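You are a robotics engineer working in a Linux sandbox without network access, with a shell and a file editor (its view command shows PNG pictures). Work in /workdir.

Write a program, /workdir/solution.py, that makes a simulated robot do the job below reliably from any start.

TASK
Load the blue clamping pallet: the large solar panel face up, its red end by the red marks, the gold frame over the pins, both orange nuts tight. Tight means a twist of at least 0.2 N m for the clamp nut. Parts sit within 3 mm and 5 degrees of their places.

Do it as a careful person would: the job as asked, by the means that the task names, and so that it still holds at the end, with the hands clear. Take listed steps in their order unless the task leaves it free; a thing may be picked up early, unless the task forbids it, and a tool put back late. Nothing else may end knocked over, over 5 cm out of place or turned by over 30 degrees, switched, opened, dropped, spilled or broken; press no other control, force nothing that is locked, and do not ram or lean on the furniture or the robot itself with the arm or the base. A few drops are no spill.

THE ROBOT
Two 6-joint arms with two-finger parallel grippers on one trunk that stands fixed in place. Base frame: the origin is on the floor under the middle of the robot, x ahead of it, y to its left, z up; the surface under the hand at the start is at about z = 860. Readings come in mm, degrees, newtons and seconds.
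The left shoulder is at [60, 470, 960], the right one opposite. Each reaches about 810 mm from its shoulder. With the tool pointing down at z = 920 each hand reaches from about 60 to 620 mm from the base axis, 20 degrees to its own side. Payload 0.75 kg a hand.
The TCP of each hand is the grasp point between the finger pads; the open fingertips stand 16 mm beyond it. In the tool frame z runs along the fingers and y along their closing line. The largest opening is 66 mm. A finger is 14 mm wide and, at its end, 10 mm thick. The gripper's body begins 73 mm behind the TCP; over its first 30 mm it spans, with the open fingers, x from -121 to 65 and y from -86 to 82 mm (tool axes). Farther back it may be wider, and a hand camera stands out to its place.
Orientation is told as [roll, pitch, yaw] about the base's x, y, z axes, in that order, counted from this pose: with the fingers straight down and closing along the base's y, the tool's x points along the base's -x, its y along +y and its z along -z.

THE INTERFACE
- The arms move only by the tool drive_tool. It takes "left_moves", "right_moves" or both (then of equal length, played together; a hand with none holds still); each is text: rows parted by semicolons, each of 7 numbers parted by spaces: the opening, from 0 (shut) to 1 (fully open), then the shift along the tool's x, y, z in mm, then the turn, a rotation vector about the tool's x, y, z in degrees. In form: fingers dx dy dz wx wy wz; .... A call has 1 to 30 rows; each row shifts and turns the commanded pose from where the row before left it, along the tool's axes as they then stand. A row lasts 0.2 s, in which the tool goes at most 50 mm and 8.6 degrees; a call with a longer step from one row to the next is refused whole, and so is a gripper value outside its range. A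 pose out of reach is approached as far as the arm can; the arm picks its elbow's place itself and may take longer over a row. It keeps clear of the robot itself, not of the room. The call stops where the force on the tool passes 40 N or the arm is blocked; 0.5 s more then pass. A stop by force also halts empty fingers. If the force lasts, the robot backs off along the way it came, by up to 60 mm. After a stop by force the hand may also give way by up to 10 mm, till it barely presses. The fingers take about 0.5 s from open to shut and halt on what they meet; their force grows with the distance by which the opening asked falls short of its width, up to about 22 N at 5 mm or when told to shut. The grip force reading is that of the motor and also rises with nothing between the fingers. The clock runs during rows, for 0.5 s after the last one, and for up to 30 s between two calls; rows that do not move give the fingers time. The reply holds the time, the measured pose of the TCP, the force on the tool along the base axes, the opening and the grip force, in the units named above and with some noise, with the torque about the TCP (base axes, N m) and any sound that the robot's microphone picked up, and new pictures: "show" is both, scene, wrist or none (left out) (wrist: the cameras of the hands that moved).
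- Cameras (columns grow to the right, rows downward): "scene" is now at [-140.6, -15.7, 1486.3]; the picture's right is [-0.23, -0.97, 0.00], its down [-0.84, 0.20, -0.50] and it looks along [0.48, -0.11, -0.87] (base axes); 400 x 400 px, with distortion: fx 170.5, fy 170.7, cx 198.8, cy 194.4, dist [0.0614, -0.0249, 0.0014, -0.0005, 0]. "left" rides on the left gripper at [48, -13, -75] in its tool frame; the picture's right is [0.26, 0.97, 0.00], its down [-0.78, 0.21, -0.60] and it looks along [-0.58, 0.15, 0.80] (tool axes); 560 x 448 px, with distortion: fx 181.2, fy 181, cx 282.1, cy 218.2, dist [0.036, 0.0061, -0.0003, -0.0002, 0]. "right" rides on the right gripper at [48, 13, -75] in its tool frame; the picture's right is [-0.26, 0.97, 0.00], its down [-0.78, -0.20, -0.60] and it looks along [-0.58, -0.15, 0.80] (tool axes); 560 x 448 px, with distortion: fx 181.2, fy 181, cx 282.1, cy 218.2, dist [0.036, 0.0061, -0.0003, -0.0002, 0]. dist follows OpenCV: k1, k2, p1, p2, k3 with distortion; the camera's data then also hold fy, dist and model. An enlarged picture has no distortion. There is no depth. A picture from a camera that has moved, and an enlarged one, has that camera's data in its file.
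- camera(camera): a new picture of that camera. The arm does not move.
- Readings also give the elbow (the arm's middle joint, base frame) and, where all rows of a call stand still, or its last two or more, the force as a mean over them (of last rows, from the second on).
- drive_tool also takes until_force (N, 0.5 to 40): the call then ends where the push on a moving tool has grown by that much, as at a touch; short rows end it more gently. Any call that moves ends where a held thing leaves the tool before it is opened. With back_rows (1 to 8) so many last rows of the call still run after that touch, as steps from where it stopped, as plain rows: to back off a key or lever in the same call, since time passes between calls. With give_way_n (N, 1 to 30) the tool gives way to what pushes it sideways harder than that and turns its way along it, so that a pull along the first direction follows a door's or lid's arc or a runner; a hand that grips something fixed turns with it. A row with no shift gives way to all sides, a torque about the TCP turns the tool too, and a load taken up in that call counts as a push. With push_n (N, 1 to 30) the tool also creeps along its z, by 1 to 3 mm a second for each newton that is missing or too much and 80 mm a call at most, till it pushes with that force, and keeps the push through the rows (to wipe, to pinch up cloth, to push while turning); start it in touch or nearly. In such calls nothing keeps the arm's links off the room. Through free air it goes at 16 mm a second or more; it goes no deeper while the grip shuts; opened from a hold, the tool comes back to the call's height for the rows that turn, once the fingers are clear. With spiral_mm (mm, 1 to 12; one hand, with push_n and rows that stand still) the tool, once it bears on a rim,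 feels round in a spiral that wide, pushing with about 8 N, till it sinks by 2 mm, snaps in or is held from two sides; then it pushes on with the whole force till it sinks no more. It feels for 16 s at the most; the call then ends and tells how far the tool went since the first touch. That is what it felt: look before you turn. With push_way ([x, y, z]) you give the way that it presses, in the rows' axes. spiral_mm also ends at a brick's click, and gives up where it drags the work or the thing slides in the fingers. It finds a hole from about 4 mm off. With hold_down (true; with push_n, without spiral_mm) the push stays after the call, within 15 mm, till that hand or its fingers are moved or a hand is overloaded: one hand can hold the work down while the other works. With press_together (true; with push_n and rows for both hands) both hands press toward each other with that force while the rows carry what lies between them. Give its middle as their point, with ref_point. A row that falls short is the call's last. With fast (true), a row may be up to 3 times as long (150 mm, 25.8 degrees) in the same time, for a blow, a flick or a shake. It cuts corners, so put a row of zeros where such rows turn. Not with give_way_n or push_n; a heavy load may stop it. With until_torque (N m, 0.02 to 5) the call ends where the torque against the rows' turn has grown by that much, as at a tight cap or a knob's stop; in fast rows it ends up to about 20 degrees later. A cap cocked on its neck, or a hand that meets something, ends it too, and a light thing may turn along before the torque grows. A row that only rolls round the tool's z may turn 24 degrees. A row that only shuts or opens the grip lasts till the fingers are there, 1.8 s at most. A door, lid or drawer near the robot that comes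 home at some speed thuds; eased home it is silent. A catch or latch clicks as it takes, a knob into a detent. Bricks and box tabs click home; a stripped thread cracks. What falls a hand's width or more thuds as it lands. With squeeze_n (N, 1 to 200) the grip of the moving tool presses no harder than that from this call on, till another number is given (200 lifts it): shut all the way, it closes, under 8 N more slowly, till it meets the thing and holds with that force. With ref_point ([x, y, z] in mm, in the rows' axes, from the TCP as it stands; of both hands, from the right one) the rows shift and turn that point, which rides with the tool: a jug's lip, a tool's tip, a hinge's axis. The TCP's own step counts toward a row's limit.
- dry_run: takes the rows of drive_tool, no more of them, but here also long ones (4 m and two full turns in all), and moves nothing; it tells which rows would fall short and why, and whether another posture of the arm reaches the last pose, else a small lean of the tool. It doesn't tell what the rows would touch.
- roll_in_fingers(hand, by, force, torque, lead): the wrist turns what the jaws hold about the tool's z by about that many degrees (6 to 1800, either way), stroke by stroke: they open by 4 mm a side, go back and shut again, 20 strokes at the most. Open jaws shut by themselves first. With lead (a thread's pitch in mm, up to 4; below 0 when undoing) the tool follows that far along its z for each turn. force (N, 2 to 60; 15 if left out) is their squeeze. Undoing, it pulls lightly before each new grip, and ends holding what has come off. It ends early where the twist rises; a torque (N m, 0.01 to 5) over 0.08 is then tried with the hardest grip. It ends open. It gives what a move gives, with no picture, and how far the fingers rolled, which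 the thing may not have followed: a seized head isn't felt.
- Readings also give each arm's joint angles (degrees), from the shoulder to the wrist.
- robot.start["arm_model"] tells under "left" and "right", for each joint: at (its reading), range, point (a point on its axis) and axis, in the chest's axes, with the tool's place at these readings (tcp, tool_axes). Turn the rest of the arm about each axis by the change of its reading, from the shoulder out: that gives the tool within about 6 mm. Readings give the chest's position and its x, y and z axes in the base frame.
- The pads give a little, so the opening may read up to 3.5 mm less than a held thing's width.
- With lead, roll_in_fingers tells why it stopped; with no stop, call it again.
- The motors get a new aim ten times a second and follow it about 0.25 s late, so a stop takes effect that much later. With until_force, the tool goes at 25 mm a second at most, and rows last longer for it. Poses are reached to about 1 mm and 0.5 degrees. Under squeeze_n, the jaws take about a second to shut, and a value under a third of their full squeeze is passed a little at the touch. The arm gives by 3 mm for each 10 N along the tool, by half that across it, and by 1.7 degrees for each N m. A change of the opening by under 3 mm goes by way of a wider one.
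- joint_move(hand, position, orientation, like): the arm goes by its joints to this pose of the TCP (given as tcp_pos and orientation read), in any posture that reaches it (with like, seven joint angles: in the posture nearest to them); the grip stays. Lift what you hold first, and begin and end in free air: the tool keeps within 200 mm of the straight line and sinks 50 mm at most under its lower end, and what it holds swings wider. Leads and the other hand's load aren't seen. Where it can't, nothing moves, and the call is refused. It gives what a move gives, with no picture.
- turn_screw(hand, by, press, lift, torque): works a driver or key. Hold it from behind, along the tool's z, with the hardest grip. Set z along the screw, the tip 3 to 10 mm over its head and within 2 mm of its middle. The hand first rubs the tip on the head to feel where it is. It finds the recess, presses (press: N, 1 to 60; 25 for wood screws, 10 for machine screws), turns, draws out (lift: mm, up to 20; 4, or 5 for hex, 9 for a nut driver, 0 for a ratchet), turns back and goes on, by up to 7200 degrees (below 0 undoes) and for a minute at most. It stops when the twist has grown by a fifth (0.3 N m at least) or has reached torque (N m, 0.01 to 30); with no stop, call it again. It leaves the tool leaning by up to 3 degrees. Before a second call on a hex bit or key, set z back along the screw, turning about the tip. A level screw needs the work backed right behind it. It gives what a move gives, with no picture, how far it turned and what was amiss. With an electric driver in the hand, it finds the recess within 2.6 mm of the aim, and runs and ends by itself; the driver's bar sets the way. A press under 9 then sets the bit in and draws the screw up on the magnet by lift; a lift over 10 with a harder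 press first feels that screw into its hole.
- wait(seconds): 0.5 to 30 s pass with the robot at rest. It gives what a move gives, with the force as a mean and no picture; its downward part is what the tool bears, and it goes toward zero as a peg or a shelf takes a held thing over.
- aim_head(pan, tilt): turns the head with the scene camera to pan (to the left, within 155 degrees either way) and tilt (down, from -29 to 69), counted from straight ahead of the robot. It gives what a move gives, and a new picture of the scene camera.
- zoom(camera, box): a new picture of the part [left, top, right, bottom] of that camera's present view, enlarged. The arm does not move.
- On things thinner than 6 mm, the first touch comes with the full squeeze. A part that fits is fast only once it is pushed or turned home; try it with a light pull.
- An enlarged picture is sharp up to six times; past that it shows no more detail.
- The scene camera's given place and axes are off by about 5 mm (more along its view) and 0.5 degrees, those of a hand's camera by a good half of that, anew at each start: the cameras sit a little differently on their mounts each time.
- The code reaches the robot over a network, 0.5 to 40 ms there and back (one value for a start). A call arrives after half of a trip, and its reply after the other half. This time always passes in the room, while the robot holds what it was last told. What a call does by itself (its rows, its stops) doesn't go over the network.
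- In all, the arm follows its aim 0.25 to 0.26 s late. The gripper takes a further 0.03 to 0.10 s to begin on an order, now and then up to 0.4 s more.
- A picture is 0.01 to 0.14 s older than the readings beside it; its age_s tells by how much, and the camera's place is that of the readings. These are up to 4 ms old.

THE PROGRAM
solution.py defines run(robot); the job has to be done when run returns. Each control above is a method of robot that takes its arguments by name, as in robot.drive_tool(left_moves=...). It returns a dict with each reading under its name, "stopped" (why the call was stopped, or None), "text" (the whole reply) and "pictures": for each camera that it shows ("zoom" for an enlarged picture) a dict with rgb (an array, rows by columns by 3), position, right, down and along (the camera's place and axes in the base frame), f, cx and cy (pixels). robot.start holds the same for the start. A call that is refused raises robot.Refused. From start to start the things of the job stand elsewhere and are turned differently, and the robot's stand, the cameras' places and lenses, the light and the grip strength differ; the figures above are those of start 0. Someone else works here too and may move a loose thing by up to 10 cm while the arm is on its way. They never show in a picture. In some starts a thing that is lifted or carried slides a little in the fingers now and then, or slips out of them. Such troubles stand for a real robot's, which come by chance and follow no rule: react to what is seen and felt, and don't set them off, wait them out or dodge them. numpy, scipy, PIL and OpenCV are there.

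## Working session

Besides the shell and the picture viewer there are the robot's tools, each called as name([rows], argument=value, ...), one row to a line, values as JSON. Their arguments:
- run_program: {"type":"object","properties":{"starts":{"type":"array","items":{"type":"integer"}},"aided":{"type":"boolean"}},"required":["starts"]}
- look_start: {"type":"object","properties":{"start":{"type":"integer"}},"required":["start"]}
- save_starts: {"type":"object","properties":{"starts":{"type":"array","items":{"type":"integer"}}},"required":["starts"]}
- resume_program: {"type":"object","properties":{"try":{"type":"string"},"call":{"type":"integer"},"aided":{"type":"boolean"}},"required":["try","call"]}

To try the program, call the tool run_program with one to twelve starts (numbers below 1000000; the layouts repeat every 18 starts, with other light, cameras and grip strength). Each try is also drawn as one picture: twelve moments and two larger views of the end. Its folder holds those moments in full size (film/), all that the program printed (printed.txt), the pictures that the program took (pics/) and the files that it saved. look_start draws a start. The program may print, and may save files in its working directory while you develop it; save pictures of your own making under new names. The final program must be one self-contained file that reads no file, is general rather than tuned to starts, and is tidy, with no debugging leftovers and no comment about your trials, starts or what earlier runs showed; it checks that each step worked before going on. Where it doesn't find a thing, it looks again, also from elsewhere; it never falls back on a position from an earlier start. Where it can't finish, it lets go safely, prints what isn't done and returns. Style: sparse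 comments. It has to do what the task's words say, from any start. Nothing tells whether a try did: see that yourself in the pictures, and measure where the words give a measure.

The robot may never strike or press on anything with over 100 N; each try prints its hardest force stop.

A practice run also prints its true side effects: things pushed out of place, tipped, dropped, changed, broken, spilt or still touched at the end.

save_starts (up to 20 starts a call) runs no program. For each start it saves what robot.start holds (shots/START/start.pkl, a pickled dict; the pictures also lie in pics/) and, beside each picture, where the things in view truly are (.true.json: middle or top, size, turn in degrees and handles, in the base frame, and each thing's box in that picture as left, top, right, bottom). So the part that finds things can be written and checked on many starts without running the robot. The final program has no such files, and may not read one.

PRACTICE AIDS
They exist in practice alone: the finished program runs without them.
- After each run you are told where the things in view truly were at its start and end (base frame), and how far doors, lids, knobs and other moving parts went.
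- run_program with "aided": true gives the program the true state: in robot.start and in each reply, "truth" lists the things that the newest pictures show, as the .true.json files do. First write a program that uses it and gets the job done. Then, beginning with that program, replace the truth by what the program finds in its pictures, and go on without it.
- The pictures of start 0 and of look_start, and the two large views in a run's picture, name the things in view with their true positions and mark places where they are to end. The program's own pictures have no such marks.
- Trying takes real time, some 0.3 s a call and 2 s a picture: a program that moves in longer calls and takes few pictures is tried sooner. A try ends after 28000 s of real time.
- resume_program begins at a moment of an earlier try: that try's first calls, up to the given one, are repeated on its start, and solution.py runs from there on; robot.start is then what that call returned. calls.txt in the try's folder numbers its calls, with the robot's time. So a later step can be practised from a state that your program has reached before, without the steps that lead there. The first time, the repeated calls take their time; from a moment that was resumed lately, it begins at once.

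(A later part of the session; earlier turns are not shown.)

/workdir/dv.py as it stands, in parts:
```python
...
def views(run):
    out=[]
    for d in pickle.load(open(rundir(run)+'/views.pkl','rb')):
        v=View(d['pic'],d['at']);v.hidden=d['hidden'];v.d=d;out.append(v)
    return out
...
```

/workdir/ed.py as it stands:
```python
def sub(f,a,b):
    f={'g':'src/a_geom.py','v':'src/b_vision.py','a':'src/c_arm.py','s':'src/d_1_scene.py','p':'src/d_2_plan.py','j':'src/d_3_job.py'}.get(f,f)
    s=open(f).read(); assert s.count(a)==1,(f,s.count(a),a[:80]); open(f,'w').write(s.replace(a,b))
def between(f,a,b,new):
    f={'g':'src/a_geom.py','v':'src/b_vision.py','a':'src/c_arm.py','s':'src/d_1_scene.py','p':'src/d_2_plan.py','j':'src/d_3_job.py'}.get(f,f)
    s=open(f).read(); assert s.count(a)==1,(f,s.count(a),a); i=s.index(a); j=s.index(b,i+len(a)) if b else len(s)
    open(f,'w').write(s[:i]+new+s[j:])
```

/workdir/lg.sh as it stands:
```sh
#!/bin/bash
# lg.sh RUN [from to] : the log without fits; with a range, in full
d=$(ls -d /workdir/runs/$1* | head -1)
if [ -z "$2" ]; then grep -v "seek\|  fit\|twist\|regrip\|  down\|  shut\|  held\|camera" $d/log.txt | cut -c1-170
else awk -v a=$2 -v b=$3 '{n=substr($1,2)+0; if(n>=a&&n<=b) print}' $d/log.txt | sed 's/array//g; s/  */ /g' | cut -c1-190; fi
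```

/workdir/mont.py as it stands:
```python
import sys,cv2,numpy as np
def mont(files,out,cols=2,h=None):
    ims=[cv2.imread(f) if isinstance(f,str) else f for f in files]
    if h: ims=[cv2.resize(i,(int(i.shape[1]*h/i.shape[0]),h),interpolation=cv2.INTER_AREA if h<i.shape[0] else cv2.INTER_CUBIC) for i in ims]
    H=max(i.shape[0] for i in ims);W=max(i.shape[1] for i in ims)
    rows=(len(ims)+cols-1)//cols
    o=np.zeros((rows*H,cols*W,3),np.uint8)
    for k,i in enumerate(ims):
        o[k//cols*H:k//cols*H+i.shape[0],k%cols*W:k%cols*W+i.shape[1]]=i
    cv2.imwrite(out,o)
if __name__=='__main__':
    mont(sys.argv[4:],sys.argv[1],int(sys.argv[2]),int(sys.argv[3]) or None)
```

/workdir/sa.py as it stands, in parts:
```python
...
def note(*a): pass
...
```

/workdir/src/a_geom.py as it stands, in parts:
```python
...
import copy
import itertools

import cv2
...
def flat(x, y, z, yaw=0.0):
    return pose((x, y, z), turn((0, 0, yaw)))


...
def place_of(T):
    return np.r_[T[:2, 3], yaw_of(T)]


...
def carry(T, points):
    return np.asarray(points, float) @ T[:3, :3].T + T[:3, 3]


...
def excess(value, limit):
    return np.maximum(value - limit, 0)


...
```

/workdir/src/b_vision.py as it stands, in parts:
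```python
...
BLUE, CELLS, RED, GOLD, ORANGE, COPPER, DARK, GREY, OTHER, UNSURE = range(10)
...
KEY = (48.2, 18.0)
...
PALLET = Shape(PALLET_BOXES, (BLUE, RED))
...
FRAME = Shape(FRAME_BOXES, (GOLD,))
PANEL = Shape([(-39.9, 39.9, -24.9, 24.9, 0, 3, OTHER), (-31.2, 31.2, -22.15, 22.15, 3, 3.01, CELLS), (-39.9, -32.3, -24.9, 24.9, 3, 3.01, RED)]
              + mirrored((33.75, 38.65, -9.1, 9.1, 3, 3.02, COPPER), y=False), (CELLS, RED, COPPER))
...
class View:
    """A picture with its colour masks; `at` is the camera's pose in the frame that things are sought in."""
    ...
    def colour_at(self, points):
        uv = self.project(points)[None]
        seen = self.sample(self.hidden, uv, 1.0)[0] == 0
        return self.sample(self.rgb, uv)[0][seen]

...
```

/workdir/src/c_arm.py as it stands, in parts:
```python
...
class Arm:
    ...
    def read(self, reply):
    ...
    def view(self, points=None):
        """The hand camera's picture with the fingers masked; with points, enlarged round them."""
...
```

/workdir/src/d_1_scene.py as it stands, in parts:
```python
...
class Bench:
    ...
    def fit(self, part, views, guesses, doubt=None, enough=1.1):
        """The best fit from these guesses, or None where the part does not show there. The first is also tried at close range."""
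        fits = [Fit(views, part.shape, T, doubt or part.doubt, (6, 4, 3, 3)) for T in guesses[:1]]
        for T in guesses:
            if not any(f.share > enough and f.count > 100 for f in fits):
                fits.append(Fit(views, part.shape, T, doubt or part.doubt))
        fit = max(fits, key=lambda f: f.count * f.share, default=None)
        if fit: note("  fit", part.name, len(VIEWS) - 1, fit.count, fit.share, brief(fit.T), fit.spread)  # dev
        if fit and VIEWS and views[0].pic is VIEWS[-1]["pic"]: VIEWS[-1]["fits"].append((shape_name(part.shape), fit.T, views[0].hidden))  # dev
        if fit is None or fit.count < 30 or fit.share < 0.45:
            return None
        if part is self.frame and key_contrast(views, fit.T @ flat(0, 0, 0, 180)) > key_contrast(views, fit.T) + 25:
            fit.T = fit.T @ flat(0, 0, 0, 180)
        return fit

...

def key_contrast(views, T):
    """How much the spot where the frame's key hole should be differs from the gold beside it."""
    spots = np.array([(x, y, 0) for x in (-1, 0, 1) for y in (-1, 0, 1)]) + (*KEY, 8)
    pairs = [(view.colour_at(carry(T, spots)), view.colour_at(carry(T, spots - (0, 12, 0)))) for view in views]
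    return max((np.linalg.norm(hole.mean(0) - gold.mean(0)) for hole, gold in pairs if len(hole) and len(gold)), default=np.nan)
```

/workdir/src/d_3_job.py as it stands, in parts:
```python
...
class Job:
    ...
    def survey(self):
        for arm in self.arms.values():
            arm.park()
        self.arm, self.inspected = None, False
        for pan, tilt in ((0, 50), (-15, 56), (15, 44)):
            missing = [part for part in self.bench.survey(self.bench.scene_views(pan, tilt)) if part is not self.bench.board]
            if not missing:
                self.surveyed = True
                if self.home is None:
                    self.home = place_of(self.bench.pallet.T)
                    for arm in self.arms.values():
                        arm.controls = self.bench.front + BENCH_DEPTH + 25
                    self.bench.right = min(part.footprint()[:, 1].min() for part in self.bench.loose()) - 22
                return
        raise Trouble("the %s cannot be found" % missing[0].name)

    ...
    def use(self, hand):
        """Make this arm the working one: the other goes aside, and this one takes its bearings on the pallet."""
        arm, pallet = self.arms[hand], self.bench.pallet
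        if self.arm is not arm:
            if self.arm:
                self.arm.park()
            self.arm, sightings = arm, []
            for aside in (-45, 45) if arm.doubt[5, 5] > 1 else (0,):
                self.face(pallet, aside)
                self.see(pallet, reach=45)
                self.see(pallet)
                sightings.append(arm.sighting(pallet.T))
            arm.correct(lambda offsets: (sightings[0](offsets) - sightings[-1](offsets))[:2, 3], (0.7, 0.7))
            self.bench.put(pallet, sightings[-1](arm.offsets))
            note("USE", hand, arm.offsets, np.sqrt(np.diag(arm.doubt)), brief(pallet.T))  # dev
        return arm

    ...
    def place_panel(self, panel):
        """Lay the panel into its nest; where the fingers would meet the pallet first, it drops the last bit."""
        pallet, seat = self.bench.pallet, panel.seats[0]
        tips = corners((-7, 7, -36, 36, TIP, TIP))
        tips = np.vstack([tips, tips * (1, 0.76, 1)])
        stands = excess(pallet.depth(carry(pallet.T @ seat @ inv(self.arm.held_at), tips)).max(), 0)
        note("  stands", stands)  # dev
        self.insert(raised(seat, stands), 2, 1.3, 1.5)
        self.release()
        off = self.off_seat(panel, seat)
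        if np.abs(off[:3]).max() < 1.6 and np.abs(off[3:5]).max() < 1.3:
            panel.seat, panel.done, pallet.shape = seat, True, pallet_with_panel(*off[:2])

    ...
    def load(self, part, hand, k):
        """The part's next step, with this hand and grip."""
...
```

View /workdir/tmp/a.png

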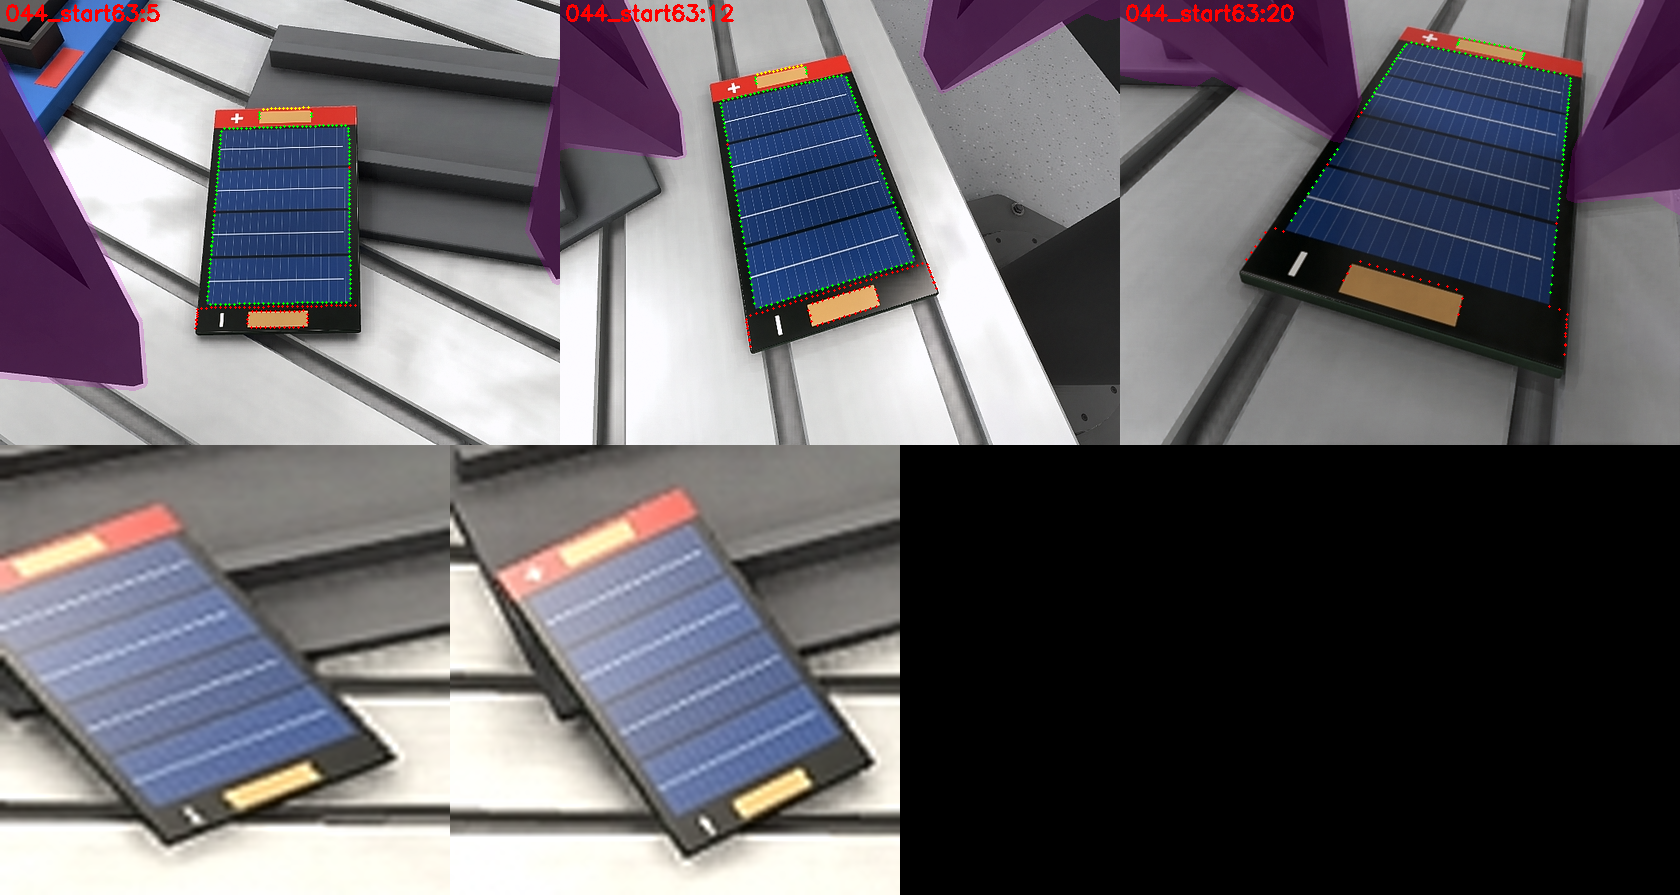

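```bash
cd /workdir && python3 - <<'E'
exec(open('/workdir/ed.py').read())
sub('s','''        if part is self.frame and key_contrast(views, fit.T @ flat(0, 0, 0, 180)) > key_contrast(views, fit.T) + 25:
            fit.T = fit.T @ flat(0, 0, 0, 180)
''','''        turned = fit.T @ flat(0, 0, 0, 180)
        if part.shape in END_MARKS and END_MARKS[part.shape](views, turned) > END_MARKS[part.shape](views, fit.T) + 1:
            note("  FLIP", part.name)  # dev
            fit.T = turned
''')
between('s','def key_contrast(views, T):',None,'''def key_hole(views, T):
    """How much the spot where the frame's key hole should be differs from the gold beside it."""
    spots = np.array([(x, y, 0) for x in (-1, 0, 1) for y in (-1, 0, 1)]) + (*KEY, 8)
    pairs = [(view.colour_at(carry(T, spots)), view.colour_at(carry(T, spots - (0, 12, 0)))) for view in views]
    return max((np.linalg.norm(hole.mean(0) - gold.mean(0)) / 25 for hole, gold in pairs if len(hole) and len(gold)), default=np.nan)


def red_marks(shape, views, T):
    """How red the spots are where a shape's red marks should be."""
    spots = [(x, y, box[5]) for box in shape.boxes[shape.boxes[:, 6] == RED]
             for x in np.linspace(*box[:2], 5)[1:-1] for y in np.linspace(*box[2:4], 12)[1:-1]]
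    r, g, b = np.log(np.vstack([view.colour_at(carry(T, spots)) for view in views]) + 12).T
    return excess(np.median(r - g - excess(g, b)), 0) / 0.12 if len(r) > 5 else 0


END_MARKS = {FRAME: key_hole, PANEL: functools.partial(red_marks, PANEL), PALLET: functools.partial(red_marks, PALLET)}
''')
sub('g','import itertools\n','import functools\nimport itertools\n')
sub('j','''and np.abs(off[3:5]).max() < 1.3:''','''and np.abs(off[3:5]).max() < 1.3 and abs(off[5]) < 3:''')
sub('j','''                if self.home is None:
                    self.home = place_of(self.bench.pallet.T)
                    for arm''','''                if self.bench.right is None:
                    for arm''')
sub('j','''            note("USE", hand''','''            if self.home is None:
                self.home = place_of(pallet.T)
            note("USE", hand''')
E
cat > tmp/fl.py <<'E'
exec(open('/workdir/dv.py').read())
np.set_printoptions(precision=1,suppress=True,linewidth=200)
for d in sorted(glob.glob('runs/044*')+glob.glob('runs/043*')[:5]):
    R={}
    for dd in pickle.load(open(d+'/views.pkl','rb')):
        for n,T,h in dd['fits']:
            if n in('PANEL','PALLET','FRAME'):
                v=View(dd['pic'],dd['at']);v.hidden=h;f=END_MARKS[eval(n)];R.setdefault(n,[]).append(f([v],T)-f([v],T@flat(0,0,0,180)))
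    print(d[5:],*['%s %s nan %d/%d'%(n,np.nanpercentile(r,[0,20,50,100]),np.isnan(r).sum(),len(r)) for n,r in R.items()])
E
python3 tmp/fl.py; python3 sa.py 044_start63; ./lg.sh 044_start70 478 515 | cut -c1-170
```

```text
043_start56 PALLET [6.2 6.3 6.4 6.8] nan 0/13 PANEL [1.1 1.2 6.8 8.1] nan 0/12 FRAME [3.7 6.5 8.2 9.3] nan 0/10
043_start59 PALLET [0.  6.1 6.3 6.5] nan 0/11 PANEL [0.  7.  7.6 8.7] nan 0/16 FRAME [3.  3.4 6.6 7.4] nan 0/10
043_start60 PALLET [6.6 6.6 6.8 7. ] nan 0/9 PANEL [8.5 9.1 9.3 9.5] nan 0/12 FRAME [2.9 4.1 5.9 6.4] nan 0/10
043_start62 PALLET [5.2 5.7 6.5 6.9] nan 0/11 PANEL [2.5 6.  6.9 8.7] nan 0/19 FRAME [2.3 5.3 6.8 9.3] nan 0/10
043_start64 PALLET [0.  6.6 6.9 7.2] nan 0/22 PANEL [2.4 3.  6.3 8.9] nan 0/20 FRAME [3.4 7.6 8.1 9.3] nan 0/12
044_start63 PALLET [6.2 6.4 6.5 7.3] nan 0/13 PANEL [-8.6 -8.2 -7.4 -1.6] nan 0/18 FRAME [4.9 8.3 8.7 9.6] nan 0/14
044_start66 PALLET [0.  3.6 6.3 6.9] nan 0/9 PANEL [3.3 4.6 5.6 8.7] nan 0/12 FRAME [2.6 3.2 6.5 7.8] nan 0/10
044_start67 PALLET [0.  6.8 7.  7.2] nan 0/9 PANEL [7.2 8.9 9.  9.2] nan 0/12 FRAME [3.3 6.3 7.5 9.8] nan 0/10
044_start68 PALLET [6.2 6.3 6.5 7.1] nan 0/9 PANEL [3.3 4.9 8.3 9.2] nan 0/12 FRAME [-4.3  5.3  7.   9.7] nan 0/30
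044_start70 PALLET [2.1 4.6 6.5 7.7] nan 0/13 PANEL [3.2 4.  6.5 9.1] nan 0/12 FRAME [-0.2  2.9  6.6  8.2] nan 4/17
044_start71 PALLET [6.6 6.6 6.9 7.3] nan 0/19 PANEL [3.1 3.3 4.9 6.9] nan 0/12 FRAME [2.6 4.8 5.9 6.8] nan 0/10
044_start73 PALLET [0.  6.5 6.7 7.1] nan 0/18 PANEL [2.7 4.7 8.9 9.5] nan 0/22 FRAME [ 3.8  5.   7.2 10.3] nan 0/13
044_start76 PALLET [0.  0.  6.5 6.8] nan 0/9 PANEL [3.1 5.3 5.9 8.8] nan 0/12 FRAME [1.5 5.4 6.  7.7] nan 0/14
044_start80 PALLET [5.9 6.2 6.8 6.9] nan 0/9 PANEL [4.8 6.2 7.1 8.9] nan 0/12 FRAME [2.  4.9 5.2 9.7] nan 0/12
044_start81 PALLET [0.  6.2 6.6 7.4] nan 0/21 PANEL [-8.7 -7.2  1.5  8. ] nan 0/24 FRAME [ 4.4  8.6  9.  10.5] nan 0/22
044_start84 PALLET [0.  6.3 6.4 6.8] nan 0/9 PANEL [3.1 4.1 5.  8.4] nan 0/12 FRAME [2.6 3.5 6.4 6.7] nan 0/10
044_start85 PALLET [6.7 6.8 7.2 7.3] nan 0/9 PANEL [7.7 9.4 9.5 9.6] nan 0/12 FRAME [3.  6.  7.  7.6] nan 0/10
044_start63 7 [] pallet [-10  -1   0] yaw 0 tilt 0/0 | frame [-8 -3 -1] yaw 0 tilt 0/0 | panel [-6  0 -5] yaw 179 tilt 12/12
#478 fit pallet 92 326 0.9 [ 393.56 113.63 -0.94 -150.99 -0.59 -0.57] [0.12 0.18 0.24 0.33 0.2 0.07]
#479 seek nut [(0.89, ([446.95, 141.11, 29.16, 0. ]))]
#479 fit nut 93 141 0.98 [445.99 143.44 28.67 -0. 0.8 0.22] [0.11 0.12 0.26 0.2 0.2 0.2 ]
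#479 nut at -60.71 -0.74 28.76 [ 393.56 113.63 -0.94 -150.99 -0.59 -0.57] ('true', [383.0, 112.0, 878.0], -151.0) (896.0, -118.0) (896.0, 30.0)
#483 seek pallet [(0.55, ([ 384.56, 118.63, -0.94, -150.99]))]
#483 fit pallet 94 508 0.97 [ 382.94 116.98 0.4 -152.07 -0.43 -0.11] [0.3 0.2 0.33 0.26 0.2 0.11]
#484 fit pallet 95 507 0.97 [ 382.94 115.18 0.86 -152.39 -0.26 -0.14] [0.25 0.18 0.28 0.22 0.17 0.1 ]
#484 USE right [ 0.01 -0.12 -0. 1.07 -0.33 -0.6 ] [0.31 0.45 0.86 0.16 0.46 0.54] [ 382.66 114.99 0.4 -152.37 -0.21 -0.09]
#486 seek nut [(0.41, ([320.15, 80.47, 29.41, 0. ]))]
#486 fit nut 96 72 0.5 [ 326.11 87.35 31. -152.37 -0.2 -0.09] [0.51 0.15 0.43 0.19 0.2 0.2 ]
#491 seek nut [(-0.3, ([334.11, 89.35, 31. , 0. ]))]
#491 fit nut 97 64 0.44 [ 326.32 85.61 28.26 -152.37 -0.21 -0.1 ] [0.9 0.2 0.54 0.19 0.2 0.2 ]
#491 TROUBLE the nut is not where it was
#499 seek pallet [(0.58, ([ 375., 112., 0., -150.])), (0.09, ([331., 88., 0., 30.])), (0.07, ([ 419., 136., 0., -150.]))]
#499 fit pallet 97 1078 0.84 [ 377.33 113.26 -0.08 -151.41 -0.01 -0.18] [0.69 0.22 0.8 0.27 0.2 0.11]
#499 seek board [(0.92, ([355., -94., 0., 120.])), (0.45, ([ 251., -286., 0., -20.])), (0.33, ([ 383., -144., 0., 120.]))]
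#499 fit board 97 467 0.86 [354.8 -94.42 1.5 120.52 -1.32 -0.33] [0.49 0.5 0.91 0.26 0.26 0.19]
#501 seek pallet [(0.44, ([ 390.33, 112.26, -0.08, -151.41]))]
#501 fit pallet 98 536 0.99 [ 392.17 110.87 -1.4 -151.44 -0.54 -0.06] [0.2 0.26 0.29 0.23 0.35 0.21]
#502 fit pallet 99 529 0.99 [ 391.19 113.81 -0.06 -151.2 -0.52 -0.18] [0.13 0.17 0.19 0.16 0.24 0.15]
#502 USE left [ 0.03 -0.35 0.43 0.42 -2.52 3.53] [0.33 0.17 0.23 0.13 0.13 0.45] [ 390.95 113.7 -0.06 -151.2 -0.48 -0.16]
#505 seek pallet [(0.54, ([ 379.95, 114.7 , -0.06, -151.2 ]))]
#505 fit pallet 100 509 0.97 [ 381.49 116.03 -0.39 -152.11 -0.25 0.08] [0.3 0.2 0.32 0.26 0.2 0.11]
#506 fit pallet 101 506 0.97 [ 382.25 115.53 0.35 -152.26 -0.2 -0.11] [0.26 0.18 0.27 0.22 0.17 0.1 ]
#506 USE right [ 0.01 -0.12 -0.01 1.13 -0.28 -0.63] [0.32 0.46 0.86 0.15 0.44 0.54] [ 382.05 115.42 0.15 -152.25 -0.17 -0.08]
#508 seek nut [(0.46, ([317.63, 78.79, 29.21, 0. ]))]
#508 fit nut 102 68 0.47 [ 326.04 86.48 30.46 -152.25 -0.16 -0.07] [0.66 0.18 0.53 0.2 0.2 0.2 ]
#513 seek nut [(-0.0, ([318.04, 78.48, 30.46, 0. ]))]
#513 fit nut 103 62 0.43 [ 326.47 86.07 28.82 -152.25 -0.16 -0.08] [1.03 0.23 0.61 0.2 0.2 0.2 ]
#513 TROUBLE the nut is not where it was
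```

```bash
cd /workdir && cat build.sh && wc -l src/*
```

```text
#!/bin/bash
cd /workdir
case "$1" in
final) cat src/a_geom.py src/b_vision.py src/c_arm.py src/d_*.py | grep -v '# dev$' > solution.py;;
exp) cat src/a_geom.py src/b_vision.py src/c_arm.py src/dev_note.py $(ls src/d_*.py 2>/dev/null) src/exp.py src/z_log.py > solution.py;;
*) cat src/a_geom.py src/b_vision.py src/c_arm.py src/dev_note.py src/d_*.py src/z_log.py > solution.py;;
esac
python3 -m py_compile solution.py
  102 src/a_geom.py
  297 src/b_vision.py
  281 src/c_arm.py
  192 src/d_1_scene.py
  180 src/d_2_plan.py
  525 src/d_3_job.py
   15 src/dev_note.py
   40 src/exp.py
   28 src/z_log.py
 1660 total
```

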